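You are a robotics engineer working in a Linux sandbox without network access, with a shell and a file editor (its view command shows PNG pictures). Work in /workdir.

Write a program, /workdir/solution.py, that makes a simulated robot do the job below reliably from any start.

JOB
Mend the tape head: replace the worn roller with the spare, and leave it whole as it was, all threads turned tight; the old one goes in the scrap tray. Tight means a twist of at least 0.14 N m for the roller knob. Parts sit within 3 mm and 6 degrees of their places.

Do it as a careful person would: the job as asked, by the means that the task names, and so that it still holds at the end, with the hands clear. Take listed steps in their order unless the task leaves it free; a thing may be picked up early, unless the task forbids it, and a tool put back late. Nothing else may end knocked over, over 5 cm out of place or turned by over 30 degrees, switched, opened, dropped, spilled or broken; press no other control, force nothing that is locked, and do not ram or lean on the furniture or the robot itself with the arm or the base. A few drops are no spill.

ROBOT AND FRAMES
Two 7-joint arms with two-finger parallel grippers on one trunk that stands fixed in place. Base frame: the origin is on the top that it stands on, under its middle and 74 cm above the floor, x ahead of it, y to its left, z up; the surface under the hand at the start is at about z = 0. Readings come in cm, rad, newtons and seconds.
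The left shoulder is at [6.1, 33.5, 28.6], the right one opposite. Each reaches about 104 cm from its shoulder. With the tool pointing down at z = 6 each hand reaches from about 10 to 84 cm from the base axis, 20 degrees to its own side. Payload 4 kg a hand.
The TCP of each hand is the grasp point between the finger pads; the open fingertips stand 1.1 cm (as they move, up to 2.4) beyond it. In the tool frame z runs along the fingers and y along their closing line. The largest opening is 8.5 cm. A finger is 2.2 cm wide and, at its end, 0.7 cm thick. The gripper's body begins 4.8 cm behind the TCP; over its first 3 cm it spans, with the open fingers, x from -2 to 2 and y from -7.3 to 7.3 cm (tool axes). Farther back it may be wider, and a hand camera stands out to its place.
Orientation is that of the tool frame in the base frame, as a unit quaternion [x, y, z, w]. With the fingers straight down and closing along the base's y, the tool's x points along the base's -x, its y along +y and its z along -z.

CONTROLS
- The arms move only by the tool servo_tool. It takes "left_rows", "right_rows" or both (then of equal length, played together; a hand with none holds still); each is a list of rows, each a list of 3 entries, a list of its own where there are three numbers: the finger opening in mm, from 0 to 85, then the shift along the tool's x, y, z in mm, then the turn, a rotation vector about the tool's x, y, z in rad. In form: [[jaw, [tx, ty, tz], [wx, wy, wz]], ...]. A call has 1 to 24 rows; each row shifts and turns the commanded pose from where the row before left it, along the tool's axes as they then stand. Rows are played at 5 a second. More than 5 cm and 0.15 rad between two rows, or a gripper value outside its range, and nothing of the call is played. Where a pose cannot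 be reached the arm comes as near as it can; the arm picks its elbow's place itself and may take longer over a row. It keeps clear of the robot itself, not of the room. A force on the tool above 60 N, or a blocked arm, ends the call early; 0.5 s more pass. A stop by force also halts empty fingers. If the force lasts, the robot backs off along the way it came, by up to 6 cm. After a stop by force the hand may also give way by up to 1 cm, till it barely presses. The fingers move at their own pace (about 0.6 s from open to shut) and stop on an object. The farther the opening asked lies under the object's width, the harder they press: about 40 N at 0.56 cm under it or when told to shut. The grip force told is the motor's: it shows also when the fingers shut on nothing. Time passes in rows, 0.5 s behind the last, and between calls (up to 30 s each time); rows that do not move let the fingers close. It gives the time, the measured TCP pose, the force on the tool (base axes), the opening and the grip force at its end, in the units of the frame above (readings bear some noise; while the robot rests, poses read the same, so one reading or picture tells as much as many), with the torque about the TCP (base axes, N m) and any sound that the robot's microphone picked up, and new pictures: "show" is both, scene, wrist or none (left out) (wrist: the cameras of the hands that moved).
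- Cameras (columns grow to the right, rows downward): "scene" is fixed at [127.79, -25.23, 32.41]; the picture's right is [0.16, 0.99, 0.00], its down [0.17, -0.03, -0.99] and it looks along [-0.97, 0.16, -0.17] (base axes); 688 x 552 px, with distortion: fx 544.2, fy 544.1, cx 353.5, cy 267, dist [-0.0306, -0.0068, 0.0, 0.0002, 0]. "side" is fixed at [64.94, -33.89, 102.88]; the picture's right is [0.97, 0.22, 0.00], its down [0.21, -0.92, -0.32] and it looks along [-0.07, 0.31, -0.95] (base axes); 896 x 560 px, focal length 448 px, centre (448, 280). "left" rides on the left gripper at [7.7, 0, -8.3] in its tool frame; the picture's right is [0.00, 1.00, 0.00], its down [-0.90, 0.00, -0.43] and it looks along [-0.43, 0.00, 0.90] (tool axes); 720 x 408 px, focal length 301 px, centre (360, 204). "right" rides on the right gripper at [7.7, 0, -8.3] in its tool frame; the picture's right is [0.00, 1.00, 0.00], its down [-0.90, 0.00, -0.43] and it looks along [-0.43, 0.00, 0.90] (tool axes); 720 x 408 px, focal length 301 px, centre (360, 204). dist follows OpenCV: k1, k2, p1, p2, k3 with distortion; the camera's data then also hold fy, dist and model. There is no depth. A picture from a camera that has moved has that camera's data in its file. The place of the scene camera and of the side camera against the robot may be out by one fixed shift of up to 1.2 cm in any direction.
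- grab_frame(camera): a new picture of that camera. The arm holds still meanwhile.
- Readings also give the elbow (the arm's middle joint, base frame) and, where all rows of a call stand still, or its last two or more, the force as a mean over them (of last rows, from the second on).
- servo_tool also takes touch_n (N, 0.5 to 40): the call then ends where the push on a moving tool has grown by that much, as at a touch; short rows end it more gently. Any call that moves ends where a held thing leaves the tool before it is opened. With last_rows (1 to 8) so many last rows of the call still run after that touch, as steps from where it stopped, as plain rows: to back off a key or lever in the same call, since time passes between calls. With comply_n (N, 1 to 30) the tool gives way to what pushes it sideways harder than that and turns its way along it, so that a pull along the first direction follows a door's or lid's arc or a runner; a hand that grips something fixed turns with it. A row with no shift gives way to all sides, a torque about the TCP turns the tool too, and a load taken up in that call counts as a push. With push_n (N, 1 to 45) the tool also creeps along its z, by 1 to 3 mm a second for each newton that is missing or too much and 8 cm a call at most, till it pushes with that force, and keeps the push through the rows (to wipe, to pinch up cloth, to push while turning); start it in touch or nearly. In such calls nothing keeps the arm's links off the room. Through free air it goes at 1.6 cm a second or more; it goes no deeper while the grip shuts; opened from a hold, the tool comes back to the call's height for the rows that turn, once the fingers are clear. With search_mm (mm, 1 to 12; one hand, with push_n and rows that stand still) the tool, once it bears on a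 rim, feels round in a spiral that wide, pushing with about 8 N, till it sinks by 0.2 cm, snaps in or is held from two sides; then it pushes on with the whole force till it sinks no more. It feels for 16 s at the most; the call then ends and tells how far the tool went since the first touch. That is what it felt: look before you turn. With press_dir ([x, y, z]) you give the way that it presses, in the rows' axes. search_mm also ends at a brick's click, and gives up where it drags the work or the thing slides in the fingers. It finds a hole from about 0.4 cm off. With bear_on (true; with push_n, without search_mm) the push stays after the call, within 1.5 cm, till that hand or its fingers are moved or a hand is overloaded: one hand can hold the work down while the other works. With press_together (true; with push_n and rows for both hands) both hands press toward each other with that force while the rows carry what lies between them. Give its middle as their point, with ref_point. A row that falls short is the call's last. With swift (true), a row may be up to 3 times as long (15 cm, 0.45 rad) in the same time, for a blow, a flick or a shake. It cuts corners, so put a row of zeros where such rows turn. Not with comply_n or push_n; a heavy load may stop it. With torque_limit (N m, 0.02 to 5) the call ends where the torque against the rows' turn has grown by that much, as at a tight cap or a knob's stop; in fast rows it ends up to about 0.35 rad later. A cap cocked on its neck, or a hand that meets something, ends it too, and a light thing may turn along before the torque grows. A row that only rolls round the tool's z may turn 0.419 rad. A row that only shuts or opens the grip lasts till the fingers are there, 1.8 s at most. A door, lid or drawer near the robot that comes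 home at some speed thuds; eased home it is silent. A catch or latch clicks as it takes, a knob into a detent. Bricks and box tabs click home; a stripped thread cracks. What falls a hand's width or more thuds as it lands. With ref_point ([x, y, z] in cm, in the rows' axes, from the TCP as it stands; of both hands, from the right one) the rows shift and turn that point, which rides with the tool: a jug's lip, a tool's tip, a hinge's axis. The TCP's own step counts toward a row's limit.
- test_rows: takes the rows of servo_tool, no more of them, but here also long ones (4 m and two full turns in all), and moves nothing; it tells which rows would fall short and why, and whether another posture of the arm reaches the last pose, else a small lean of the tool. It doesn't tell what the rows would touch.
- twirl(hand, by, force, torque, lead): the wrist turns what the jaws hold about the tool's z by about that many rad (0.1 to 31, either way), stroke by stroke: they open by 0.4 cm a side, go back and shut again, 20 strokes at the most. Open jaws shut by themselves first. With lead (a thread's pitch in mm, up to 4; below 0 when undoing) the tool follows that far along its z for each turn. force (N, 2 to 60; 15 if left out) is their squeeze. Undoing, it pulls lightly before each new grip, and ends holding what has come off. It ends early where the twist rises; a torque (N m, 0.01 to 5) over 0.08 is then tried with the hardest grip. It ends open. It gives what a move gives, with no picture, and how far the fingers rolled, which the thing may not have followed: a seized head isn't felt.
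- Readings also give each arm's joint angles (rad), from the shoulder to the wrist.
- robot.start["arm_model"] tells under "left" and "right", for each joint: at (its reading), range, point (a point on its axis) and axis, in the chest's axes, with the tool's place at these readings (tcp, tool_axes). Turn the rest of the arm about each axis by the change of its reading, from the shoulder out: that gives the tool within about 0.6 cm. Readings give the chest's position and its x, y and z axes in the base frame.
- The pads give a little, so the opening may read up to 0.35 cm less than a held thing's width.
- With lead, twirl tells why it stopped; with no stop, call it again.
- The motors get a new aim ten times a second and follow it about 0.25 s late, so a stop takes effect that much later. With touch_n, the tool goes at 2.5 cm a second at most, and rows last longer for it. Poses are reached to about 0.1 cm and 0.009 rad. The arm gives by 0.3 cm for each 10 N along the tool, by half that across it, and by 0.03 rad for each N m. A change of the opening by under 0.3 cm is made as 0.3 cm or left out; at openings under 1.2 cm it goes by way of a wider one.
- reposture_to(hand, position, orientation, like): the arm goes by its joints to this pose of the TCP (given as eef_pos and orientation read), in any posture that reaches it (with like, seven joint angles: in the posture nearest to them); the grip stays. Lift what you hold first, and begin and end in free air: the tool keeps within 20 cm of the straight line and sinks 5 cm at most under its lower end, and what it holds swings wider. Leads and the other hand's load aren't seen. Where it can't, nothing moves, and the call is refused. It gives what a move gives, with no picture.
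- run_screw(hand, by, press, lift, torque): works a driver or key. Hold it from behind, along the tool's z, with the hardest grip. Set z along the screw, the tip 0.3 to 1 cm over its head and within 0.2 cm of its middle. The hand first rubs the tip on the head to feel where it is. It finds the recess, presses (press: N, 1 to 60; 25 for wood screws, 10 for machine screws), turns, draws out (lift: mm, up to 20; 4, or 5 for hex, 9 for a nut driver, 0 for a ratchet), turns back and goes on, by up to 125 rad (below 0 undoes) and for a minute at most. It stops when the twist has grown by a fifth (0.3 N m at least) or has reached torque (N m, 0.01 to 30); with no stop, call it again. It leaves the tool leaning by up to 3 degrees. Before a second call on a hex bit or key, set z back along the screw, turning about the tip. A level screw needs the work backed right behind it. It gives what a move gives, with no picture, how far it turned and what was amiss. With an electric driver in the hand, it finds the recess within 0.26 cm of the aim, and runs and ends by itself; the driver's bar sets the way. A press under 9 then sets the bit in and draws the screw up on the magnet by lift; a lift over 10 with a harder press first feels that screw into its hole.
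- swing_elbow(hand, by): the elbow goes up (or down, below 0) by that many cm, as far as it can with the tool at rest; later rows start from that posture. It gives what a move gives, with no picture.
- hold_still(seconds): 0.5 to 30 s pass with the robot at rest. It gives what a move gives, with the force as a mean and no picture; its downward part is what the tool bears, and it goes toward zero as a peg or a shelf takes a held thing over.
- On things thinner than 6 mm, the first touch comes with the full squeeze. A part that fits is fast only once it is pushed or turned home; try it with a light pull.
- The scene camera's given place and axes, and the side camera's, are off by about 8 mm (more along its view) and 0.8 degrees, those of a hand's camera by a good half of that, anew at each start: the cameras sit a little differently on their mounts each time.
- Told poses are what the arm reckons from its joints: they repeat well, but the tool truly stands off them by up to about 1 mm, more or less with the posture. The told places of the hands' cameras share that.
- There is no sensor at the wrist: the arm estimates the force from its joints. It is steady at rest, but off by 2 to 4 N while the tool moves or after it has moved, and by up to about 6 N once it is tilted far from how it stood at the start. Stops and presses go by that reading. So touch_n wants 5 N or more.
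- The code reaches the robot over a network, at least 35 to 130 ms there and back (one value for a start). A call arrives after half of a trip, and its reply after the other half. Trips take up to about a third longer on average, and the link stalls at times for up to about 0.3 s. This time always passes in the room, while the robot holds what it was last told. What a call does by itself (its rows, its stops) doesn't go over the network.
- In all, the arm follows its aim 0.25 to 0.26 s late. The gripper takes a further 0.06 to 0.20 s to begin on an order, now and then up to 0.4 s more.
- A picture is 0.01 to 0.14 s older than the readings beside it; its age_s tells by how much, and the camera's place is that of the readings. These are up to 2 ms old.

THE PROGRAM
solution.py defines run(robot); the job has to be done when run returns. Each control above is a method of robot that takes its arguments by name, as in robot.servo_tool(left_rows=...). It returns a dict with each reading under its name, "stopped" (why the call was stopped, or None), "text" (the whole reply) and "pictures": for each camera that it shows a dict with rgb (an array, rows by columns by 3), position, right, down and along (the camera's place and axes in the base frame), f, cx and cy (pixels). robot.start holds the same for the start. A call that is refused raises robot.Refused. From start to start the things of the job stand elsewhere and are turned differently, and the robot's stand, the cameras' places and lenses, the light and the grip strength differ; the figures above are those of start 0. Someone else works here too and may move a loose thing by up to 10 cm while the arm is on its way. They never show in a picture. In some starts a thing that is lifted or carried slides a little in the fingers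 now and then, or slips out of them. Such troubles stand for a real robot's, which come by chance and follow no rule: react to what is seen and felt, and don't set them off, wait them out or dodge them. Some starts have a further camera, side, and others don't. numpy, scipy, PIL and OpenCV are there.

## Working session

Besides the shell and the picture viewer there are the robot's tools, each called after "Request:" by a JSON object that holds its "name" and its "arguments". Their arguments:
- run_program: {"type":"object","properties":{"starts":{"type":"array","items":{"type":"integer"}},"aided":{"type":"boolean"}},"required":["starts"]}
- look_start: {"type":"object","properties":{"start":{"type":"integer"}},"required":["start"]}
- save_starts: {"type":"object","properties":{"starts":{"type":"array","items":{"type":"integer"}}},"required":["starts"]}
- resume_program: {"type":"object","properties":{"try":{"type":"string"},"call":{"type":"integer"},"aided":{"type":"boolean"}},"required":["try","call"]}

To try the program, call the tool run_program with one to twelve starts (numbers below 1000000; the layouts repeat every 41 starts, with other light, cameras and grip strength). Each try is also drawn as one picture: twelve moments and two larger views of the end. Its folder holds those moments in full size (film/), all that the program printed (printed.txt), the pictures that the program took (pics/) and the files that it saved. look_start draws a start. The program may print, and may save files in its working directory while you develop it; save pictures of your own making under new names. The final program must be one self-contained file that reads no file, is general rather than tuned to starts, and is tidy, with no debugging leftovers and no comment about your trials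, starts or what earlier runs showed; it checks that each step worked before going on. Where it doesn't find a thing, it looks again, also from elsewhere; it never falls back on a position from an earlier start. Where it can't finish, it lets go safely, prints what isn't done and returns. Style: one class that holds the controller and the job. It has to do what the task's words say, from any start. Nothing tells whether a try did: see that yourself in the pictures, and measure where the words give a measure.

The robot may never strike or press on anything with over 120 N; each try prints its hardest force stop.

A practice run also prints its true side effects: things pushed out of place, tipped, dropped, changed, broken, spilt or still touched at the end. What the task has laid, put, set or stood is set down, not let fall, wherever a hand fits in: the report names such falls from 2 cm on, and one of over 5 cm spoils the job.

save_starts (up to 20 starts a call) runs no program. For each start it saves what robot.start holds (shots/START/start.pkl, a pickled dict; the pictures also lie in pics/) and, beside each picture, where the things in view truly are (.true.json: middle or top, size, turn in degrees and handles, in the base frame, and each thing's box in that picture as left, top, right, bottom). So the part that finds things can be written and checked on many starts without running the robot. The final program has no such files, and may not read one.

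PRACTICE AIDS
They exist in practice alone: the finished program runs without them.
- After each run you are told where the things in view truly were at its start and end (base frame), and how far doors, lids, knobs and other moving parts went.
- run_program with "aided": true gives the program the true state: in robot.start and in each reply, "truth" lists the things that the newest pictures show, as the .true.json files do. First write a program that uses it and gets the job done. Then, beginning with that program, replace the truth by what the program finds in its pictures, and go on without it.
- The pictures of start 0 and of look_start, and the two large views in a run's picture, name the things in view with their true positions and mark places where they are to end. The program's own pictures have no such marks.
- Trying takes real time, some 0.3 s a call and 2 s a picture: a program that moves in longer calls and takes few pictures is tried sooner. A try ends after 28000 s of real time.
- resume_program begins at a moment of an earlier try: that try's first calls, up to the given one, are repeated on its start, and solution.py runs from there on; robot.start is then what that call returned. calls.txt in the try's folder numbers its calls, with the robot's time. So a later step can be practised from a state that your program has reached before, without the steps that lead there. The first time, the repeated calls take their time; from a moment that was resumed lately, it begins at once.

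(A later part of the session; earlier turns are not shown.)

```bash
cd /workdir && sed -n 330,900p main.py
```

```text
            self.carry(name, pose.top, pose.axis)
            self.move(stance.place + 0.6 * UP, step=0.3)
            self.squeeze(name)
            self.move(stance.place + 3 * UP, step=1.0)
            self.measure_load()
            return
        raise RuntimeError(f"the fingers do not get round the {name}")

    def grasp_stance(self, name, pose):
        """A stance whose fingers close across the part's axis."""
        part = PARTS[name]
        ignore = dict(ignore=name, axle=not self.on_axle(pose))
        tip = np.arccos(np.clip(pose.axis[2], -1, 1))
        if tip < 0.2:
            return self.stance(pose.top + part.grip * UP, self.opening(name), **ignore)
        place = pose.top - pose.axis * (0.6 if name == "knob" else part.length / 2)
        heading = self.wrap(np.arctan2(pose.axis[1], pose.axis[0]) - self.bearing(place))
        if tip > np.pi - 0.2:
            return self.stance(place, self.opening(name), lean=-0.6, depth=1.0, **ignore)
        if name == "worn roller":
            return self.stance(place, self.opening(name), turns=(heading, self.wrap(heading + np.pi)), depth=1.0, **ignore)
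        options = [(heading, max(-tip, -0.6)), (self.wrap(heading + np.pi), min(tip, 1.0))]
        stances = [self.stance(place, self.opening(name), turns=(turn,), lean=lean, depth=1.0, needed=False, **ignore)
                   for turn, lean in options]
        return max(stances, key=lambda stance: stance.score)

    def drift(self, name, pose):
        """How far a standing part is from where it was seen."""
        view = self.look()
        ring = self.find_ring([view], name, pose.top)
        return np.linalg.norm(self.cast(view, self.project(view, ring.top), pose.top[2]) - pose.top) if ring else np.inf

    def reach(self, stance, opening):
        self.set_jaw(opening)
        self.travel(stance.place + 5 * UP, stance.turn, stance.lean)
        if self.move(stance.place, step=0.5, touch_n=8):
            raise RuntimeError("the fingers meet something")
        self.settle(stance.place, self.attitude(stance.place, stance.turn, stance.lean))

    def set_aside(self, near):
        """Sets the held part down, upright if the hand can lean that far, on the nearest free mat."""
        lean = np.clip(self.upright_lean(), -0.6, 1.15)
        cells = CELLS[::2, ::2][cv2.distanceTransform(self.mat, cv2.DIST_L2, 5)[::2, ::2] > 6]
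        things = self.obstacles()
        room = (np.linalg.norm(cells[:, None] - things[:, :2], axis=2) - things[:, 2]).min(1)
        reach = np.linalg.norm(cells - self.shoulder()[:2], axis=1)
        cells = cells[(room > 8) & (reach > 32) & (reach < 65)]
        for cell in cells[np.argsort(np.linalg.norm(cells - near[:2], axis=1))]:
            spot = np.r_[cell, 0]
            if self.stance(spot + 3.5 * UP, leans=(lean,), lean=lean, load=False, needed=False).score > 0.9:
                return self.put_down(spot, 0.0, (lean,))
        raise RuntimeError("there is no free place on the mat")

    def put_down(self, spot, floor, leans):
        name = self.held.name
        part = PARTS[name]
        stance = self.stance(self.level(spot, floor + 3.5), self.opening(name), leans=leans,
                             lean=np.clip(self.upright_lean(), -0.6, 1.15), load=False)
        axes = self.attitude(stance.place, stance.turn, stance.lean)
        middle = axes @ (self.held.top - self.held.axis * part.length / 2)
        self.travel(self.level(spot - middle, floor + 9), stance.turn, stance.lean)
        self.measure_load()
        if not self.lower_to(floor - 1.5, 5):
            raise RuntimeError(f"the {name} does not touch down")
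        self.measure_load()
        if self.load_bottom() > floor + 1.2:
            raise RuntimeError(f"something is under the {name}")
        self.release()

    def align(self, height):
        """Holds the part upright with its foot over the axle, going by how it really sits in the fingers."""
        name = self.held.name
        for _ in range(6):
            if not self.measure_load():
                raise RuntimeError(f"the {name} is not seen in the fingers")
            tcp, axes = self.pose()
            top, axis = self.load_pose()
            righting = np.cross(axis, UP)
            if np.linalg.norm(righting) < (0.06 if name == "knob" else 0.015):
                righting, axis = np.zeros(3), UP
            foot = top - axis * PARTS[name].length
            goal = self.level(self.axle, height)
            if not righting.any() and np.linalg.norm((goal - foot)[:2]) < 0.06 and abs(height - foot[2]) < 0.2:
                return
            if np.linalg.norm((goal - foot)[:2]) > 0.5:
                goal[2] = max(height + 0.8, foot[2])
            righted = Rotation.from_rotvec(righting).as_matrix()
            self.move(goal + righted @ (tcp - foot), righted @ axes, step=1.0)

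    def lower_to(self, height, force, **options):
        """Lowers the held part's bottom to a height; tells whether it touched something on the way."""
        touched = self.move(self.pose()[0] + (height - self.load_bottom()) * UP, step=0.2, touch_n=force, **options)
        self.check_load()
        return touched

    def release(self):
        name = self.held.name
        top, axis = self.load_pose()
        self.set_jaw(10 * PARTS[name].width + 4)
        self.set_jaw(self.opening(name))
        self.held, self.places[name] = None, top - axis * PARTS[name].length / 2
        self.move(self.pose()[0] + 6 * UP, step=1.5)

    def back_off(self):
        """Frees the hand after a mishap; it keeps a loose part, and lets go of anything else."""
        self.act("hold_still", seconds=1.0)
        if not self.holding():
            self.set_jaw(min(max(10 * self.gap() + 14, 45), OPEN_MM))
        tcp = self.pose()[0]
        if tcp[2] < HOVER and self.move(self.level(tcp, HOVER), step=0.5, touch_n=15) and self.holding():
            self.release()

    # ---------------------------------------------------------------- the part in the fingers

    def opening(self, name):
        return 10 * PARTS[name].width + 16

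    def squeeze(self, name):
        self.set_jaw(10 * PARTS[name].width - 8)

    def gap(self):
        return self.reading[self.hand + "_finger_gap"]

    def grips(self, name):
        return -0.45 < self.gap() - PARTS[name].width < 0.6 and self.reading[self.hand + "_finger_force"] > 5

    def carry(self, name, top, axis):
        """Notes a part's pose in the tool frame."""
        tcp, axes = self.pose()
        self.held = SimpleNamespace(name=name, top=(top - tcp) @ axes, axis=axis @ axes)
        self.places.pop(name, None)

    def holding(self):
        """Whether a part is still held; one that has slipped out is taken to be under the hand."""
        if self.held and not self.grips(self.held.name):
            self.places[self.held.name] = self.level(self.pose()[0], 2.0)
            self.held = None
        return self.held is not None

    def check_load(self):
        if not self.holding():
            raise RuntimeError("the part is no longer in the fingers")

    def load_pose(self):
        tcp, axes = self.pose()
        return tcp + axes @ self.held.top, axes @ self.held.axis

    def load_bottom(self):
        return self.outline(self.held.name, *self.load_pose())[:, 2].min()

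    def upright_lean(self):
        """The lean of the hand at which the held part stands upright."""
        return np.arctan2(self.held.axis[0], -self.held.axis[2])

    def measure_load(self):
        self.check_load()
        name = self.held.name
        ring = self.find_ring([self.look()], name, *self.load_pose(), foot=name == "spare")
        if ring and np.linalg.norm(ring.top - self.pose()[0]) < 4:
            self.carry(name, ring.top, ring.axis)
            return True
        return False

    # ---------------------------------------------------------------- finding things

    def locate(self, name):
        """A loose part's pose: looked for where it was last seen, then from further and further away."""
        for guess in self.guesses(name):
            pose = self.inspect(name, guess)
            if pose:
                self.places[name] = pose.top - pose.axis * PARTS[name].length / 2
                return pose
        raise RuntimeError(f"the {name} is nowhere to be seen")

    def guesses(self, name):
        yield self.places[name]
        yield from self.sightings(self.look(), name)
        for view in self.scan((0.0, 0.8, -0.8)):
            yield from self.sightings(view, name)

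    def inspect(self, name, guess):
        """Measures a part from both sides: by its ring if it stands, else by its outline."""
        part = PARTS[name]
        bearing = self.bearing(guess)
        along, across = np.array([np.cos(bearing), np.sin(bearing), 0]), np.array([-np.sin(bearing), np.cos(bearing), 0])
        self.set_jaw(OPEN_MM)
        views = []
        for shift in (4 * across, -4 * across, -7 * along):
            if self.hover(guess + shift, needed=False):
                views.append(self.look())
            if len(views) == 2:
                ring = self.find_ring(views, name, self.level(guess, max(guess[2], 0) + part.length / 2))
                if ring and ring.axis[2] > np.cos(0.2):
                    self.ring_radius[name] = ring.radius
                    return SimpleNamespace(top=ring.top, axis=UP, ringed=True)
        return self.fit_outline(views, name, guess)

    def locate_tray(self):
        for _ in range(4):
            centre = self.tray.centre
            self.hover(centre, HOVER + 3)
            self.check_load()
            tray = self.find_tray([self.look()]) or next(
                filter(None, (self.find_tray([view]) for view in self.scan((0.0, 0.8, -0.8)))), None)
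            if not tray:
                break
            self.tray = tray
            if np.linalg.norm(tray.centre - centre) < 2.5:
                return
        raise RuntimeError("the tray is not found")

    def find_head(self, views):
        """Two knobs the right way apart, with the red arms and the hub behind and a brown roller under the first."""
        knobs = [patch.place for view in views for patch in self.patches(view, "knob", KNOB_TOP - 0.3)]
        best, best_score = None, 4
        for first, second in permutations(knobs, 2):
            if abs(np.linalg.norm(second - first) - ROLLER_SPACING) < 1.5:
                pair = self.level(first, 0), self.level(second, 0)
                score = 0
                for view in views:
                    toward = self.level(view.at - first, 0)
                    flank = self.level(first, 4.5) + 2 * toward / np.linalg.norm(toward)
                    marks = [("red", self.on_head(point, *pair)) for point in RED_ARMS]
                    marks += [("dark", self.on_head(HUB, *pair)), ("worn roller", flank),
                              ("knob", first), ("knob", second)]
                    hits = sum(self.sample(view, colour, point) for colour, point in marks)
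                    score += hits if hits >= 3 else 0
                if score > best_score:
                    best, best_score = pair, score
        return best

    def find_tray(self, views):
        """The tray-sized rectangle that covers the most red and the least mat."""
        cells = self.level(CELLS, TRAY_RIM / 2)
        red, mat = (np.float32(np.any([self.sample(view, colour, cells) for view in views], 0)) for colour in ("red", "mat"))
        offsets = np.stack(np.meshgrid(*[np.arange(-12, 13)] * 2, indexing="ij"), -1)
        best, best_score = None, 0.35 * TRAY_LENGTH * TRAY_WIDTH
        for heading in np.linspace(0, np.pi, 24, endpoint=False):
            axes = Rotation.from_rotvec(heading * UP).as_matrix()
            beyond = (np.abs(offsets @ axes[:2, :2]) - (TRAY_LENGTH / 2, TRAY_WIDTH / 2)).max(-1)
            inside = np.float32(np.clip(0.5 - beyond, 0, 1))
            score = cv2.filter2D(red - mat * (1 - red), -1, inside) - cv2.filter2D(red, -1, (beyond < 2) - inside)
            if score.max() > best_score:
                best_score = score.max()
                best = SimpleNamespace(centre=self.level(CELLS[score == best_score][0], 0), axes=axes)
        return best

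    def map_table(self, views):
        """Notes where the mat is bare, and fences off the leaflet: the broad pale patch that hides it."""
        cells = self.level(CELLS, 0)
        mat, pale = (np.uint8(np.any([self.sample(view, colour, cells) for view in views], 0)) for colour in ("mat", "pale"))
        outlines, _ = cv2.findContours(cv2.morphologyEx(mat, cv2.MORPH_OPEN, np.ones((5, 5))),
                                       cv2.RETR_EXTERNAL, cv2.CHAIN_APPROX_SIMPLE)
        table = cv2.fillConvexPoly(np.zeros_like(mat), cv2.convexHull(max(outlines, key=cv2.contourArea)), 1)
        self.mat = mat & table
        hidden = pale & table & (1 - mat)
        core = cv2.morphologyEx(hidden, cv2.MORPH_OPEN, cv2.getStructuringElement(cv2.MORPH_ELLIPSE, (13, 13)))
        leaflet = hidden & cv2.dilate(core, np.ones((5, 5))) > 0
        plate = np.linalg.norm(cells - self.on_head((ROLLER_SPACING / 2, 5, 0)), axis=2) < 14.5
        self.fixtures += [(x, y, 1.0, LEAFLET_HEIGHT) for x, y in CELLS[::2, ::2][(leaflet & ~plate)[::2, ::2]]]

    def sightings(self, view, name):
        """Places of the patches that may be this part on the mat, and not a print of it or the other knob."""
        return [patch.place for patch in self.patches(view, name, PARTS[name].length / 2) if patch.mat_around > 0.15]

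    def patches(self, view, name, height):
        """The patches of a part's colour that are about its size if they lie at this height."""
        count, labels, stats, centres = cv2.connectedComponentsWithStats(view.masks[name])
        found = []
        for label in range(1, count):
            place = self.cast(view, centres[label], height)
            depth = (place - view.at) @ view.axes[:, 2]
            width = np.sqrt(stats[label, cv2.CC_STAT_AREA] * 4 / np.pi) * depth / view.f
            other_knob = "knob" in self.places and np.linalg.norm(
                self.cast(view, centres[label], KNOB_TOP - 0.3)[:2] - self.wiper[:2]) < 1.5 and name == "knob"
            if 0.55 < width / PARTS[name].width < 2.2 and depth < 110 and not other_knob:
                patch = np.uint8(labels == label)
                around = cv2.dilate(patch, np.ones((11, 11))) > cv2.dilate(patch, np.ones((5, 5)))
                found.append(SimpleNamespace(place=place, pixels=np.argwhere(patch)[:, ::-1],
                                             mat_around=view.masks["mat"][around].mean()))
        return found

    def find_ring(self, views, name, top, axis=UP, foot=False):
        """Fits the ring on a part's top, and with foot also a roller's lower rim, near the given pose."""
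        part, radius = PARTS[name], self.ring_radius[name]
        holes = [self.find_hole(view, name, top) for view in views]
        if any(hole is None for hole in holes):
            return None
< truncated lines 289-303 >
...]
            for view, depth, rim, rays in edges:
                middle = centre - depth * normal - view.at
                hits = rays * (middle @ normal / (rays @ normal))[:, None]
                errors.append(np.linalg.norm(hits - middle, axis=1) - (rim or size))
            return np.concatenate(errors)

        x = np.r_[top, 0, 0, radius]
        for stage in range(4):
            centre, normal, size = unpack(x)
            spokes = self.spokes(normal, AROUND)
            edges = [(view, 0, None, self.edge_rays(view, centre, size * spokes, part.blend)) for view in views]
            if foot and stage >= 2:
                toward = views[0].at - centre
                near = spokes[np.argsort(spokes @ toward)[-15:]] * part.width / 2
                edges.append((views[0], part.length, part.width / 2,
                              self.edge_rays(views[0], centre - part.length * normal, near, (1, 0, -1))))
            fit = least_squares(misfit, x, args=(edges,), loss="cauchy", f_scale=0.02)
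            x = fit.x
        centre, normal, size = unpack(x)
        if np.median(np.abs(fit.fun)) > 0.03 or abs(size / part.ring - 1) > 0.12 or len(fit.fun) < 20 * len(views):
            return None
        return SimpleNamespace(top=centre, axis=normal, radius=size)

    def find_hole(self, view, name, top):
        """Centre and area, in pixels, of the ring-sized hole in the part's colour that is nearest to top."""
        outlines, nesting = cv2.findContours(view.masks[name], cv2.RETR_CCOMP, cv2.CHAIN_APPROX_NONE)
        expected = self.project(view, top)
        scale = view.f / ((top - view.at) @ view.axes[:, 2])
        holes = []
        for outline, links in zip(outlines, nesting[0] if outlines else ()):
            area = cv2.contourArea(outline)
            if links[3] >= 0 and 0.3 < area / (np.pi * (scale * PARTS[name].ring) ** 2) < 3:
                moments = cv2.moments(outline)
                holes.append((np.array([moments["m10"], moments["m01"]]) / moments["m00"], area))
        hole = min(holes, key=lambda hole: np.linalg.norm(hole[0] - expected), default=None)
        return hole if hole and np.linalg.norm(hole[0] - expected) < 5 * scale else None

    def edge_rays(self, view, centre, spokes, blend):
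        """Rays to where the blend of colours falls off near the end of each spoke."""
        steps = np.linspace(0.65, 1.35, 41)
        pixels = np.float32(self.project(view, centre + spokes[:, None] * steps[:, None]))
        profiles = cv2.remap(view.rgb @ np.float32(blend), pixels[..., 0], pixels[..., 1], cv2.INTER_CUBIC,
                             borderMode=cv2.BORDER_REPLICATE)
        fall = -gaussian_filter1d(profiles, 2, axis=1, order=1, mode="nearest")
        strength = fall.max(1)
        weights = np.clip(fall - 0.6 * strength[:, None], 1e-9, None)
        rays = centre + spokes * (weights @ steps / weights.sum(1))[:, None] - view.at
        return rays[strength >= 0.4 * np.percentile(strength, 75)]

    def fit_outline(self, views, name, guess):
        """The pose at which the part's outline matches its patch in every view."""
        part = PARTS[name]
        directions = np.stack([np.cos(AROUND[::3]), np.sin(AROUND[::3])])
        extents = []
        for view in views:
            patch = min(self.patches(view, name, guess[2]), key=lambda p: np.linalg.norm(p.place - guess), default=None)
            if patch and np.linalg.norm(patch.place - guess) < 7:
                extents.append((view, (patch.pixels @ directions).max(0), patch.place))
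        if len(extents) < 2:
            return None

        def unpack(x):
            axis = Rotation.from_euler("ZY", x[3:]).apply(UP)
            return x[:3] + axis * part.length / 2, axis

        def misfit(x):
            points = self.outline(name, *unpack(x))
            return np.ravel([(self.project(view, points) @ directions).max(0) - extent for view, extent, _ in extents])

        middle = np.mean([place for *_, place in extents], 0)
        fit = min((least_squares(misfit, np.r_[middle, heading, tip], loss="soft_l1", max_nfev=30)
                   for heading in AROUND[::12] for tip in (0.3, 1.5, 2.8)), key=lambda fit: fit.cost)
        if np.median(np.abs(fit.fun)) > 2.5:
            return None
        top, axis = unpack(fit.x)
        if name != "knob" and axis[2] < 0:
            top, axis = top - axis * part.length, -axis
        return SimpleNamespace(top=top, axis=axis, ringed=False)

    # ---------------------------------------------------------------- the camera

    def look(self):
        picture = self.robot.grab_frame(camera=self.hand)["pictures"][self.hand]
        hue, sat, val = cv2.split(cv2.cvtColor(cv2.GaussianBlur(picture["rgb"], (0, 0), 0.8), cv2.COLOR_RGB2HSV))
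        warm = (hue >= 7) & (hue <= 21)
        orange = warm & (((val > 150) & (sat > 115)) | ((val > 70) & (sat > 200)))
        masks = {"mat": (hue >= 96) & (hue <= 112) & (sat > 110) & (val > 35),
                 "red": ((hue <= 6) | (hue >= 172)) & (sat > 120) & (val > 70),
                 "pale": (sat < 110) & (val > 90),
                 "dark": (sat < 130) & (val < 130),
                 "knob": (hue >= 42) & (hue <= 85) & (sat > 80) & (val > 30),
                 "spare": orange,
                 "worn roller": (hue >= 5) & (hue <= 20) & (sat > 90) & (val > 15) & (val < 160) & ~orange}
        view = SimpleNamespace(rgb=np.float32(picture["rgb"]), f=picture["f"],
                               centre=np.array([picture["cx"], picture["cy"]]),
                               masks={name: np.uint8(mask) for name, mask in masks.items()},
                               told_at=np.array(picture["position"]),
                               told_axes=np.array([picture["right"], picture["down"], picture["along"]]).T)
        return self.mounted(view, self.mount_error[self.hand])

    @staticmethod
    def mounted(view, error):
        """The view with its camera shifted and turned from the told pose by the mount's error."""
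        return SimpleNamespace(**{**vars(view), "at": view.told_at + view.told_axes @ error[:3],
                                  "axes": view.told_axes @ Rotation.from_rotvec(error[3:]).as_matrix()})

    @staticmethod
    def project(view, points):
        local = (points - view.at) @ view.axes
        return view.centre + view.f * local[..., :2] / np.maximum(local[..., 2:], 1e-3)

    @staticmethod
    def cast(view, pixel, height):
        ray = view.axes @ np.r_[(pixel - view.centre) / view.f, 1]
        return view.at + ray * (height - view.at[2]) / min(ray[2], -1e-3)

    def sample(self, view, colour, points):
        """Whether the points show in a colour."""
        mask = np.pad(view.masks[colour], 1)
        pixels = np.clip(np.round(self.project(view, points)) + 1, 0, np.array(mask.shape[::-1]) - 1).astype(int)
        return mask[pixels[..., 1], pixels[..., 0]] > 0

    def scan(self, turns):
        for turn in turns:
            for reach, bearing, lean in LOOKOUTS:
                self.travel(self.lookout(reach, bearing), turn, lean)
                yield self.look()

    # ---------------------------------------------------------------- geometry

    @staticmethod
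    def level(points, height):
        """The points with their z set to a height."""
        return np.insert(np.asarray(points, float)[..., :2], 2, height, axis=-1)

    @staticmethod
    def wrap(angle):
        return (angle + np.pi) % (2 * np.pi) - np.pi

    @staticmethod
    def spokes(axis, angles):
        """Unit vectors square to an axis."""
        first = np.cross(axis, np.eye(3)[np.argmin(np.abs(axis))])
        first /= np.linalg.norm(first)
        return np.outer(np.cos(angles), first) + np.outer(np.sin(angles), np.cross(axis, first))

    def outline(self, name, top, axis):
        spokes = self.spokes(axis, AROUND)
        return np.vstack([top - depth * axis + radius * spokes for depth, radius in PARTS[name].outline])

    def on_head(self, point, axle=None, wiper=None):
        """A point of the tape head in the base frame."""
        if axle is None:
            axle, wiper = self.axle, self.wiper
        along = (wiper - axle) / np.linalg.norm(wiper - axle)
        return axle + np.array(point) @ [along, np.cross(UP, along), UP]

    def shoulder(self, hand=None):
        joints = self.robot.start["arm_model"][hand or self.hand]["point"]
        return np.r_[joints[0][:2], joints[1][2]] + self.robot.start["chest position"]

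    def bearing(self, place):
        offset = place - self.shoulder()
        return np.arctan2(offset[1], offset[0])

    def lookout(self, reach, inward):
        bearing = inward if self.hand == "right" else -inward
        return self.level(self.shoulder()[:2] + reach * np.array([np.cos(bearing), np.sin(bearing)]), HIGH)

    def attitude(self, place, turn, lean):
        """Tool axes. Unturned, the camera is on the side away from the shoulder; a lean swings the fingers to its side."""
        return Rotation.from_euler("ZY", [self.bearing(place) + turn, -lean]).as_matrix() * (1, -1, -1)

    # ---------------------------------------------------------------- planning

    def obstacles(self, ignore=None, axle=True):
        things = list(self.fixtures)
        things += [(*place[:2], PARTS[name].width / 2 + 0.3, place[2] + PARTS[name].length / 2)
                   for name, place in self.places.items()
                   if name != ignore and np.linalg.norm((place - self.axle)[:2]) > 1]
        if axle and self.axle is not None:
            things.append((*self.axle[:2], 2.0, KNOB_TOP))
        if self.tray:
            spokes = self.spokes(UP, AROUND)
            rim = spokes / np.abs(spokes[:, :2]).max(1, keepdims=True) * (TRAY_LENGTH / 2, TRAY_WIDTH / 2, 0)
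            things += [(x, y, 0.6, TRAY_RIM) for x, y, _ in self.tray.centre + rim @ self.tray.axes.T]
        return np.array(things)

    def arm(self, place, axes):
        """Elbow, wrist and strain (0 at ease, 1 or more past the joints' limits), with the elbow up."""
        shoulder, wrist = self.shoulder(), place - WRIST * axes[:, 2]
        span = np.linalg.norm(wrist - shoulder)
        line = (wrist - shoulder) / span
        side = np.cross(UP, line)
        side /= np.linalg.norm(side)
        run = min((UPPER_ARM ** 2 - FOREARM ** 2 + span ** 2) / (2 * span), UPPER_ARM)
        elbow = shoulder + run * line + np.sqrt(UPPER_ARM ** 2 - run ** 2) * np.cross(line, side)
        forearm = (wrist - elbow) / np.linalg.norm(wrist - elbow)
        hinge = np.cross(forearm, axes[:, 2]) + 1e-3 * side
        hinge *= np.copysign(1 / np.linalg.norm(hinge), hinge @ side)
        bend, roll = np.arccos(np.clip([forearm @ axes[:, 2], -hinge @ axes[:, 1]], -1, 1))
        return elbow, wrist, max(0, (span - 70.5) / 2.8, (28.5 - span) / 3.5, (bend - 1.8) / 0.2, (roll - 2.3) / 0.3)

    def clearance(self, place, axes, opening, things, load):
        """The least distance of fingers, hand, forearm and load from the obstacles and the table."""
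        spheres = [(x, side * (y + opening / 20), z, radius) for x, y, z, radius in FINGER for side in (1, -1)] + list(HAND)
        if load and self.held:
            part = PARTS[self.held.name]
            spheres.append((*(self.held.top - self.held.axis * part.length / 2), np.hypot(part.width, part.length) / 2))
        spheres = np.array(spheres)
        elbow, wrist, _ = self.arm(place, axes)
        centres = np.vstack([place + spheres[:, :3] @ axes.T, np.linspace(wrist, elbow, 5)[1:]])
        radii = np.r_[spheres[:, 3], [4.5] * 4]
        aside = np.linalg.norm(centres[:, None, :2] - things[:, :2], axis=2) - things[:, 2]
        above = centres[:, 2:] - things[:, 3]
        gaps = np.where((aside > 0) & (above > 0), np.hypot(aside, above), np.maximum(aside, above)).min(1)
        return (np.minimum(gaps, centres[:, 2] + (radii < 1)) - radii).min()

    def stance(self, place, opening=None, turns=TURNS, leans=LEANS, lean=0.0, depth=0.0,
               ignore=None, axle=True, load=True, needed=True):
        """The turn and lean (near the one asked for) with the most room for the TCP depth short of a place."""
        things = self.obstacles(ignore, axle)
        best = SimpleNamespace(score=-np.inf)
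        for tilt in sorted({lean, *leans} if len(leans) > 1 else leans, key=lambda tilt: abs(tilt - lean)):
            cost = abs(tilt - lean) + 0.4 * (abs(tilt - lean) > 0.01)
            if best.score > 1.2 - cost:
                break
            for turn in turns:
                tcp = place - depth * self.attitude(place, turn, tilt)[:, 2]
                tcp[2] = max(tcp[2], 0.4 + 2.1 * np.cos(tilt) + 1.1 * abs(np.sin(tilt)))
                axes = self.attitude(tcp, turn, tilt)
                strain = max(self.arm(tcp, axes)[2], self.arm(self.level(tcp, max(tcp[2], HOVER)), axes)[2])
                if strain < 1:
                    room = self.clearance(tcp, axes, opening or self.jaw, things, load)
                    score = min(room, 1.2) + 2 * min(room, 0) - cost - strain - 0.08 * abs(turn)
                    if score > best.score:
                        best = SimpleNamespace(place=tcp, turn=turn, lean=tilt, room=room, score=score)
        if needed and (best.score == -np.inf or best.room < -0.6):
            raise RuntimeError(f"the hand cannot get to {np.round(place).tolist()}")
        return best

    def way(self, goal, turn, lean, height, reach):
        """Poses on an arc round the shoulder, at no less than a height, and by way of a reach if given."""
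        tcp, axes = self.pose()
        shoulder = self.shoulder()
        ends = [[np.linalg.norm((place - shoulder)[:2]), self.bearing(place), max(place[2], height)] for place in (tcp, goal)]
        wound = self.reading[self.hand + "_joint angles"][6] * (1 if self.hand == "right" else -1)
        ends[0] += [wound + self.wrap(np.arctan2(axes[0, 1], -axes[1, 1]) - ends[0][1] - wound),
                    np.arctan2(axes[2, 0], -axes[2, 2])]
        ends[1] += [turn, lean]
        if reach:
            ends[1:1] = [[reach, *end[1:3], 0.0, 0.0] for end in ends]
        poses = []
        for first, last in zip(ends, ends[1:]):
            change = np.abs(np.subtract(last, first))
            length = np.linalg.norm(change[:3] * (1, max(first[0], last[0]), 1))
            count = int(max(length / 3, (change[1] + change[3] + change[4]) / 0.12)) + 2
            for radius, bearing, z, turned, leant in np.linspace(first, last, count):
                place = self.level(shoulder[:2] + radius * np.array([np.cos(bearing), np.sin(bearing)]), z)
                poses.append((place, self.attitude(place, turned, leant)))
        return poses

    # ---------------------------------------------------------------- moving

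    def hover(self, place, height=HOVER, needed=True):
        stance = self.stance(self.level(place, height), needed=needed)
        if stance.score == -np.inf or stance.room < 0.5:
            return False
```

```bash
cd /workdir; cat dev/spy.py; cat lg.py; cat pm.py; cat mk.sh
```

```text
import sys as _sys, pickle as _pk, traceback as _tb, builtins as _bi
_LOG = open('log.txt', 'w')
def _log(*a):
    _bi.print(*a, file=_LOG); _LOG.flush()
def print(*a):
    _log('##', *a); _bi.print(str(a[0])[:90])
def _r(v, n=2):
    if isinstance(v, SimpleNamespace): return {k: _r(x, n) for k, x in vars(v).items() if k not in ('axes',)}
    if isinstance(v, (np.ndarray, list, tuple)):
        try: return np.round(np.array(v, float), n).tolist()
        except Exception: return [_r(x, n) for x in v]
    return round(float(v), n) if isinstance(v, (float, np.floating)) else v
def _stack():
    f = _sys._getframe(2); out = []
    while f:
        if 'self' in f.f_locals and isinstance(f.f_locals['self'], TapeHeadRepair) and f.f_code.co_name not in ('act', 'follow', 'attempt', 'run', 'w', '<genexpr>', 'play'): out.append(f.f_code.co_name)
        f = f.f_back
    return '>'.join(out[::-1])
class Spy:
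    def __init__(s, r): s.r = r; s.start = r.start; s.Refused = r.Refused; s.n = 0; s.job = None
    def __getattr__(s, name):
        def call(**kw):
            s.n += 1; st = _stack()
            try: o = getattr(s.r, name)(**kw)
            except s.Refused as e: _log(s.n, st, name, 'REFUSED', e); raise
            h = s.job.hand
            if name == 'grab_frame':
                p = dict(o['pictures'][h]); tr = [(t['name'][:6], t['centre'], t.get('tilt'), t.get('yaw')) for t in o.get('truth') or [] if 'centre' in t and t['name'][:4] in ('roll', 'spar', 'worn') and (s.job.wiper is None or np.hypot(*(np.array(t['centre'])-s.job.wiper)[:2]) > 1.5)]
                p['rgb'] = cv2.imencode('.png', p['rgb'])[1]
                _pk.dump({'pic': p, 'pose': s.job.pose(), 'truth': o.get('truth'), 'hand': h, 'mount': s.job.mount_error[h], 'stack': st}, open(f'v{s.n:03d}.pkl', 'wb'))
                _log(s.n, st, str(tr).replace(', ', ',').replace("'", ''))
            else:
                k = {a: (len(b) if a.endswith('rows') else b) for a, b in kw.items() if a not in ('hand', 'position', 'orientation', 'like', 'press_dir')}
                ex = ' | '.join(l for l in o['text'].split('\n') if not l.startswith(('left', 'right', 'chest', 't:', 'stopped')))[:200]
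                q = o[h+'_joint angles']
                _log(s.n, st, name[:5], *[f'{a[:5]}={b}' for a, b in k.items()], f"t{o['t']:.0f} p{o[h+'_eef_pos']} F{o[h+'_wrist_force']} Tz{o[h+'_torque'][2]} g{o[h+'_finger_gap']}/{o[h+'_finger_force']} q{_r([q[2], q[4], q[5], q[6]], 1)}".replace(', ', ','), ('STOP ' + o['stopped'][:70]) if o['stopped'] else '', ex)
            return o
        return call
def _wrap(name):
    f = getattr(TapeHeadRepair, name)
    def w(self, *a, **k):
        v = f(self, *a, **k)
        if v is not None or name in ('find_ring', 'fit_outline'):
            if name != 'stance' or k.get('needed', True) or 'depth' in k: _log('     ', name, str(_r(v)).replace(', ', ',').replace("'", ''))
        return v
    w.__name__ = name
    setattr(TapeHeadRepair, name, w)
for _n in ('find_ring', 'fit_outline', 'stance', 'find_head', 'find_tray', 'drift', 'snug_knob'): _wrap(_n)
def run(robot):
    s = Spy(robot); s.job = TapeHeadRepair(s)
    try: (globals().get('dev_run') or TapeHeadRepair.run)(s.job)
    except Exception: _log(_tb.format_exc()); _bi.print(_tb.format_exc()[-500:])
    _log('axle', _r(s.job.axle), 'mount', _r(s.job.mount_error[s.job.hand], 3), s.job.ring_radius)
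    _pk.dump({k: v for k, v in vars(s.job).items() if k not in ('robot', 'reading')}, open('state.pk', 'wb'))
"""python3 lg.py RUNDIR FROM TO [name]: compact log; name keeps only that part's truth"""
import sys,re
d,a,b=sys.argv[1],int(sys.argv[2]),int(sys.argv[3]); nm=sys.argv[4] if len(sys.argv)>4 else None
n=0
for l in open(f'runs/{d}/log.txt'):
    m=re.match(r'(\d+) (\S*) (.*)',l)
    if m:
        n=int(m[1]); st='>'.join(m[2].split('>')[-2:]); r=m[3]
        if 'settle' in m[2] and 'STOP' not in r: continue
        if st.endswith('look') and nm: r=' '.join(x for x in re.findall(r'\([^)]*\)',r) if x.startswith('('+nm))
        r=re.sub(r'servo (left_|right)=','r',r); r=re.sub(r'stopped in row (\d+) \(\w+ hand\): ',r'\1 ',r)
        if '-q' not in sys.argv: r=re.sub(r' q\[[^]]*\]','',r)
        l=f'{n} {st} {r}'
    if a<=n<=b: print(l.rstrip()[:190].replace('      ','  '))
import sys, cv2, numpy as np, pickle
def rd(f):
    if f.endswith('.pkl'):
        d=pickle.load(open(f,'rb')); d=d.get('pic',d); return d['rgb'][:,:,::-1].copy()
    return cv2.imread(f)
out,cols=sys.argv[1],int(sys.argv[2]); files=sys.argv[3:]
crop=None; sc=1
if files[0].startswith('crop='): crop=[int(a) for a in files[0][5:].split(',')]; files=files[1:]
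if files[0].startswith('s='): sc=float(files[0][2:]); files=files[1:]
ims=[]
for f in files:
    im=rd(f)
    if crop: im=im[crop[1]:crop[3],crop[0]:crop[2]]
    im=cv2.resize(im,None,fx=sc,fy=sc,interpolation=cv2.INTER_CUBIC if sc>1 else cv2.INTER_AREA)
    cv2.putText(im,f.split('/')[-1][:-4],(3,14),0,0.5,(0,255,255),1); ims.append(im)
H=max(i.shape[0] for i in ims);W=max(i.shape[1] for i in ims)
ims=[np.pad(i,((0,H-i.shape[0]),(0,W-i.shape[1]),(0,0))) for i in ims]
while len(ims)%cols: ims.append(np.zeros_like(ims[0]))
cv2.imwrite(out,np.vstack([np.hstack(ims[i:i+cols]) for i in range(0,len(ims),cols)]))
#!/bin/sh
cd /workdir
if [ "$1" = dev ]; then cat main.py dev/spy.py $2 > solution.py; else cp main.py solution.py; fi
python3 -m py_compile solution.py
```

```bash
cd /workdir && sed -n 614,640p main.py; echo ......; sed -n 896,980p main.py
```

```text
        part, radius = PARTS[name], self.ring_radius[name]
        holes = [self.find_hole(view, name, top) for view in views]
        if any(hole is None for hole in holes):
            return None
        if len(views) > 1:
            top = least_squares(lambda point: np.ravel([self.project(view, point) - hole[0]
                                                        for view, hole in zip(views, holes)]), top).x
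        else:
            view, (pixel, size) = views[0], holes[0]
            top = self.cast(view, pixel, top[2])
            rim = self.project(view, top + radius * self.spokes(axis, AROUND))
            top = view.at + (top - view.at) * np.sqrt(cv2.contourArea(np.float32(rim)) / size)

        def unpack(x):
            return x[:3], Rotation.from_rotvec(x[3:5] @ self.spokes(axis, np.array([0, np.pi / 2]))).apply(axis), x[5]

        def misfit(x, edges):
            centre, normal, size = unpack(x)
            errors = [[(size - radius) / 2]]
            for view, depth, rim, rays in edges:
                middle = centre - depth * normal - view.at
                hits = rays * (middle @ normal / (rays @ normal))[:, None]
                errors.append(np.linalg.norm(hits - middle, axis=1) - (rim or size))
            return np.concatenate(errors)

        x = np.r_[top, 0, 0, radius]
        for stage in range(4):
......

    def hover(self, place, height=HOVER, needed=True):
        stance = self.stance(self.level(place, height), needed=needed)
        if stance.score == -np.inf or stance.room < 0.5:
            return False
        self.travel(stance.place, stance.turn, stance.lean)
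        return True

    def travel(self, goal, turn, lean, heights=(8, 13, 16, 24, 38)):
        """Goes up, across and down, by the lowest way that is clear."""
        things = self.obstacles()
        best, best_room = None, -np.inf
        for reach, height in [(reach, height) for reach in (None, 46) for height in heights]:
            poses = self.way(goal, turn, lean, height, reach)
            room = min(self.clearance(*pose, self.jaw, things, True) for pose in poses)
            room = min(room, 2.0) - 5 * max(max(self.arm(*pose)[2] for pose in poses) - 1, 0)
            if room > best_room + 0.2:
                best, best_room = poses, room
            if best_room > 1.8 or len(heights) == 1:
                break
        poses = self.line(self.pose(), best[0], 2.0) + best[1:] + self.line(best[-1], (goal, best[-1][1]), 2.0)
        self.follow(poses)

    def unfold(self):
        """Brings the raised arm to its side, into the posture from which all later moves are planned."""
        place = self.lookout(38, -0.95)
        self.act("reposture_to", hand=self.hand, position=place.tolist(),
                 orientation=Rotation.from_matrix(self.attitude(place, 0.0, 0.0)).as_quat().tolist(),
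                 like=[-0.95, 0.2, 0.0, 1.3, 0.0, 1.6, 0.0])

    @staticmethod
    def line(start, end, step):
        turn = Rotation.from_matrix(start[1].T @ end[1]).as_rotvec()
        count = int(max(np.linalg.norm(end[0] - start[0]) / step, np.linalg.norm(turn) / 0.12)) + 1
        return [(start[0] + share * (end[0] - start[0]), start[1] @ Rotation.from_rotvec(share * turn).as_matrix())
                for share in np.arange(1, count + 1) / count]

    def move(self, place, axes=None, step=3.0, **options):
        """Goes in a straight line; with touch_n, tells whether a touch stopped it."""
        start = self.pose()
        return self.follow(self.line(start, (place, start[1] if axes is None else axes), step), **options)

    def settle(self, place, axes):
        for _ in range(2):
            if np.linalg.norm(self.pose()[0] - place) < 0.09:
                break
            self.move(place, axes)

    def follow(self, poses, **options):
        for first in range(0, len(poses), 24):
            tcp, axes = self.pose()
            rows = []
            for place, turned in poses[first:first + 24]:
                rows.append([self.jaw, (10 * (place - tcp) @ axes).tolist(),
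                             Rotation.from_matrix(axes.T @ turned).as_rotvec().tolist()])
                tcp, axes = place, turned
            stopped = self.act("servo_tool", **{self.hand + "_rows": rows}, **options)
            if stopped and "touch_n" in options:
                return True
            if stopped:
                raise RuntimeError(stopped)
            if np.linalg.norm(self.pose()[0] - tcp) > 1.5 or np.trace(axes.T @ self.pose()[1]) < 2.99:
                raise RuntimeError("the arm falls short")
        return False

    def play(self, rolls, **options):
        """Rows that stay in place and roll about the tool's z."""
        self.act("servo_tool", **{self.hand + "_rows": [[self.jaw, [0, 0, 0], [0, 0, roll]] for roll in rolls]}, **options)

    def set_jaw(self, opening):
        if opening != self.jaw or abs(10 * self.gap() - opening) > 3:
            self.jaw = float(opening)
            self.play([0.0, 0.0])

    def act(self, control, **arguments):
        self.reading = getattr(self.robot, control)(**arguments)
        return self.reading["stopped"]

    def pose(self):
        return (np.array(self.reading[self.hand + "_eef_pos"]),
                Rotation.from_quat(self.reading[self.hand + "_orientation"]).as_matrix())


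def run(robot):
    TapeHeadRepair(robot).run()
```

```bash
cd /workdir && python3 lg.py 014_start0 98 175 spare | cut -c1-170
```

```text
98 hover>travel r5 t373 p[60.73,-25.07,14.02] F[0.7,0.9,-0.3] Tz0.04 g8.51/0.0
99 inspect>look (spare,[59.8,-21.2,2.5],0,30.0)
  find_ring {top: [59.82,-21.11,5.02],axis: [0.01,0.01,1.0],radius: 0.88}
  stance {place: [59.82,-21.11,3.52],turn: 0.0,lean: 0.0,room: 2.42,score: 1.2}
100 pick>set_jaw r2 t374 p[60.71,-25.03,14.01] F[0.7,0.9,-0.3] Tz0.04 g5.62/0.1
101 pick>travel r5 t376 p[59.78,-21.09,9.49] F[0.6,-0.7,0.5] Tz0.24 g5.62/0.0
102 drift>look (spare,[59.8,-21.2,2.5],0,30.0)
  find_ring {top: [59.85,-21.11,5.09],axis: [0.02,0.01,1.0],radius: 0.87}
  drift 0.02
103 pick>move r12 touch=8 t379 p[59.73,-21.15,3.47] F[2.3,-1.0,0.0] Tz0.24 g5.62/0.0
106 drift>look (spare,[59.8,-21.2,2.5],0,30.0)
  find_ring {top: [59.94,-21.04,5.15],axis: [0.03,0.02,1.0],radius: 0.86}
  drift 0.05
107 pick>set_jaw r2 t382 p[59.82,-21.11,3.48] F[1.8,-0.9,-0.3] Tz0.05 g4.52/0.0
108 pick>set_jaw r2 t383 p[59.83,-21.12,3.48] F[2.1,-1.3,0.0] Tz0.02 g3.88/1.7
109 pick>move r3 t384 p[59.82,-21.13,4.09] F[1.9,-0.8,-1.2] Tz-0.07 g3.88/1.7
110 squeeze>set_jaw r2 t386 p[59.84,-21.13,4.07] F[1.8,-0.8,-0.5] Tz-0.08 g3.88/36.9
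111 pick>move r3 t387 p[59.83,-21.08,6.57] F[0.7,-0.2,-0.8] Tz0.02 g3.88/36.2
112 measure_load>look (spare,[59.7,-21.1,5.5],0,30.0)
  find_ring {top: [59.84,-20.98,8.13],axis: [0.02,0.0,1.0],radius: 0.86}
  stance {place: [41.51,-8.85,5.3],turn: 0.0,lean: 0.02,room: 1.81,score: 1.2}
113 fit_spare>travel r15 t388 p[59.82,-21.1,14.2] F[0.6,-0.5,0.8] Tz-0.05 g3.23/0.0 STOP 5 the held thing left the tool; the comma
## fit_spare: stopped in row 5 (right hand): the held thing left the tool; the commanded pose is now the measured one
114 back_off hold_ secon=1.0 t390 p[59.81,-21.1,14.19] F[0.5,-0.5,0.6] Tz-0.01 g3.23/0.0
115 back_off>set_jaw r2 t391 p[59.81,-21.1,14.19] F[0.5,-0.4,0.6] Tz-0.01 g4.64/0.1
116 inspect>set_jaw r2 t392 p[59.82,-21.1,14.19] F[0.5,-0.5,0.7] Tz-0.01 g8.51/0.0
117 hover>travel r4 t394 p[58.91,-17.22,13.97] F[0.6,0.2,0.4] Tz0.15 g8.51/0.1
118 inspect>look (spare,[59.5,-21.2,2.5],0,28.0)
119 hover>travel r5 t396 p[60.64,-25.04,13.99] F[0.7,-0.2,-0.1] Tz0.07 g8.51/0.0
120 inspect>look (spare,[59.5,-21.2,2.5],0,28.0)
  find_ring {top: [59.52,-21.03,5.05],axis: [0.01,0.01,1.0],radius: 0.88}
121 hover>travel r5 t397 p[58.61,-17.06,13.95] F[1.4,0.2,0.5] Tz0.18 g8.51/0.2
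122 inspect>look (spare,[59.5,-21.2,2.5],0,28.0)
123 hover>travel r5 t399 p[60.47,-24.92,14.03] F[0.2,-0.8,0.7] Tz0.09 g8.51/0.0
124 inspect>look (spare,[59.5,-21.2,2.5],0,28.0)
  find_ring {top: [59.55,-21.02,5.06],axis: [0.02,0.01,1.0],radius: 0.87}
  stance {place: [59.55,-21.02,3.56],turn: 0.0,lean: 0.0,room: 2.46,score: 1.2}
125 pick>set_jaw r2 t401 p[60.48,-24.93,14.03] F[0.2,-0.9,0.6] Tz0.09 g5.62/0.0
126 pick>travel r5 t402 p[59.51,-21.02,9.57] F[0.3,0.6,0.4] Tz0.07 g5.62/0.0
127 drift>look (spare,[59.5,-21.2,2.5],0,28.0)
  find_ring {top: [59.58,-20.98,5.14],axis: [0.01,0.01,1.0],radius: 0.87}
  drift 0.03
128 pick>move r13 touch=8 t406 p[59.55,-21.04,3.51] F[0.2,-0.1,0.5] Tz0.27 g5.62/0.0
129 drift>look (spare,[59.5,-21.2,2.5],0,28.0)
  find_ring {top: [59.6,-20.97,5.11],axis: [0.01,0.01,1.0],radius: 0.86}
  drift 0.03
130 pick>set_jaw r2 t407 p[59.54,-21.06,3.64] F[0.3,0.2,0.0] Tz0.23 g4.52/0.0
131 pick>set_jaw r2 t408 p[59.54,-21.07,3.64] F[0.1,0.0,0.1] Tz0.21 g3.88/1.3
132 pick>move r2 t409 p[59.59,-20.97,4.1] F[0.2,0.1,-1.1] Tz-0.17 g3.88/1.0
133 squeeze>set_jaw r2 t411 p[59.56,-20.99,4.12] F[0.0,0.3,-0.4] Tz-0.11 g3.88/36.6
134 pick>move r3 t412 p[59.54,-20.99,6.59] F[0.5,-0.9,-1.1] Tz0.07 g3.88/36.4
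135 measure_load>look (spare,[59.5,-21.1,5.4],0,28.0)
  find_ring {top: [59.5,-20.88,7.96],axis: [0.01,0.0,1.0],radius: 0.87}
  stance {place: [41.51,-8.85,5.3],turn: 0.0,lean: 0.01,room: 1.8,score: 1.2}
136 fit_spare>travel r14 t414 p[56.92,-18.52,15.95] F[0.8,0.9,0.3] Tz0.08 g3.19/0.0 STOP 7 the held thing left the tool; the comma heard: thud
## fit_spare: stopped in row 7 (right hand): the held thing left the tool; the commanded pose is now the measured one
137 back_off hold_ secon=1.0 t416 p[56.92,-18.51,15.94] F[1.0,0.5,0.5] Tz-0.01 g3.19/0.1
138 back_off>set_jaw r2 t417 p[56.92,-18.51,15.94] F[1.0,0.7,0.6] Tz-0.01 g4.6/0.0
139 inspect>set_jaw r2 t418 p[56.92,-18.51,15.93] F[1.0,0.6,0.6] Tz-0.01 g8.51/0.2
140 hover>travel r4 t420 p[55.85,-14.62,14.02] F[0.7,0.2,0.8] Tz0.27 g8.51/0.1
141 inspect>look (spare,[55.5,-23.2,2.0],90,-61.0)
142 hover>travel r5 t422 p[58.04,-22.44,14.02] F[0.4,1.0,1.1] Tz0.33 g8.51/0.1
143 inspect>look (spare,[55.5,-23.2,2.0],90,-61.0)
  find_ring {top: [57.89,-21.49,2.87],axis: [-0.64,-0.08,0.76],radius: 0.84}
144 hover>travel r5 t424 p[50.13,-20.36,13.96] F[0.0,-0.3,-0.1] Tz-0.08 g8.51/0.1
145 inspect>look (spare,[55.5,-23.2,2.0],90,-61.0)
  fit_outline {top: [53.2,-24.35,1.92],axis: [-0.88,-0.46,0.1],ringed: False}
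146 hover>travel r4 t425 p[54.66,-19.28,14.0] F[0.8,-0.9,0.6] Tz0.06 g8.51/0.1
147 inspect>look (spare,[55.5,-23.2,2.0],90,-61.0)
148 hover>travel r5 t427 p[56.15,-27.14,13.96] F[0.8,0.2,-1.0] Tz-0.14 g8.51/0.1
149 inspect>look (spare,[55.5,-23.2,2.0],90,-61.0)
  find_ring None
150 hover>travel r5 t429 p[48.49,-24.54,14.06] F[0.6,-0.2,-0.5] Tz0.16 g8.51/0.0
151 inspect>look (spare,[55.5,-23.2,2.0],90,-61.0)
  fit_outline {top: [53.23,-24.29,1.86],axis: [-0.87,-0.49,0.07],ringed: False}
  stance {place: [55.07,-23.26,2.76],turn: -2.83,lean: -0.4,room: 1.57,score: 0.23}
  stance {place: [54.78,-23.42,2.65],turn: 0.31,lean: 0.8,room: 1.61,score: 0.57}
152 pick>set_jaw r2 t431 p[48.52,-24.55,14.04] F[0.6,-0.2,-0.5] Tz0.16 g5.59/0.1
153 pick>travel r12 t434 p[54.85,-23.46,8.65] F[-0.1,0.8,0.3] Tz0.14 g5.59/0.1
154 pick>move r12 touch=8 t437 p[54.85,-23.44,2.61] F[0.0,0.0,1.2] Tz0.32 g5.59/0.1
155 pick>set_jaw r2 t438 p[54.84,-23.45,2.6] F[0.3,0.4,1.1] Tz0.28 g4.52/0.1
156 pick>set_jaw r2 t439 p[54.84,-23.46,2.59] F[0.5,0.2,1.1] Tz0.27 g3.99/11.8
157 pick>move r3 t441 p[54.75,-23.43,3.34] F[-0.4,0.8,-0.6] Tz-0.05 g3.99/11.7
158 squeeze>set_jaw r2 t442 p[54.76,-23.43,3.31] F[-0.4,0.8,-0.7] Tz-0.04 g3.99/37.2
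159 pick>move r3 t443 p[54.77,-23.41,5.68] F[1.2,0.9,0.7] Tz0.09 g2.96/0.0 STOP 3 the held thing left the tool; the comma
## fit_spare: stopped in row 3 (right hand): the held thing left the tool; the commanded pose is now the measured one
160 back_off hold_ secon=1.0 t445 p[54.77,-23.41,5.68] F[0.8,1.1,0.5] Tz0.0 g3.23/0.1
161 back_off>set_jaw r2 t446 p[54.77,-23.41,5.67] F[0.8,1.0,0.5] Tz0.01 g4.64/0.0
162 back_off>move r17 touch=15 t450 p[54.78,-23.44,13.94] F[0.5,1.7,0.9] Tz-0.14 g4.64/0.0
163 inspect>set_jaw r2 t452 p[54.79,-23.45,13.96] F[0.5,1.6,0.8] Tz-0.12 g8.51/0.0
164 hover>travel r12 t455 p[54.02,-19.45,13.95] F[0.0,0.6,0.8] Tz-0.03 g8.51/0.0
165 inspect>look (spare,[56.5,-22.5,1.9],90,-58.0)
166 hover>travel r5 t456 p[55.54,-27.39,14.08] F[1.1,0.1,0.3] Tz0.14 g8.51/0.0
167 inspect>look (spare,[56.5,-22.5,1.9],90,-58.0)
  find_ring None
168 hover>travel r5 t458 p[47.9,-24.72,13.96] F[0.1,-0.7,1.0] Tz0.08 g8.51/0.0
169 inspect>look (spare,[56.5,-22.5,1.9],90,-58.0)
  fit_outline {top: [54.28,-23.71,1.48],axis: [-0.84,-0.54,0.05],ringed: False}
170 hover>travel r6 t460 p[55.5,-18.38,13.97] F[1.2,-0.8,1.1] Tz0.21 g8.51/0.1
171 inspect>look (spare,[56.5,-22.5,1.9],90,-58.0)
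172 hover>travel r5 t462 p[57.2,-26.38,14.01] F[0.7,0.2,1.0] Tz-0.03 g8.51/0.0
173 inspect>look (spare,[56.5,-22.5,1.9],90,-58.0)
  find_ring None
174 hover>travel r5 t464 p[49.49,-23.74,14.03] F[1.2,0.6,1.1] Tz0.24 g8.51/0.0
175 inspect>look (spare,[56.5,-22.5,1.9],90,-58.0)
  fit_outline {top: [54.39,-23.74,1.81],axis: [-0.84,-0.53,0.08],ringed: False}
  stance {place: [56.17,-22.62,2.76],turn: -2.79,lean: -0.4,room: 1.57,score: 0.38}
  stance {place: [55.79,-22.86,2.46],turn: 0.36,lean: 1.0,room: 1.59,score: 1.02}
```

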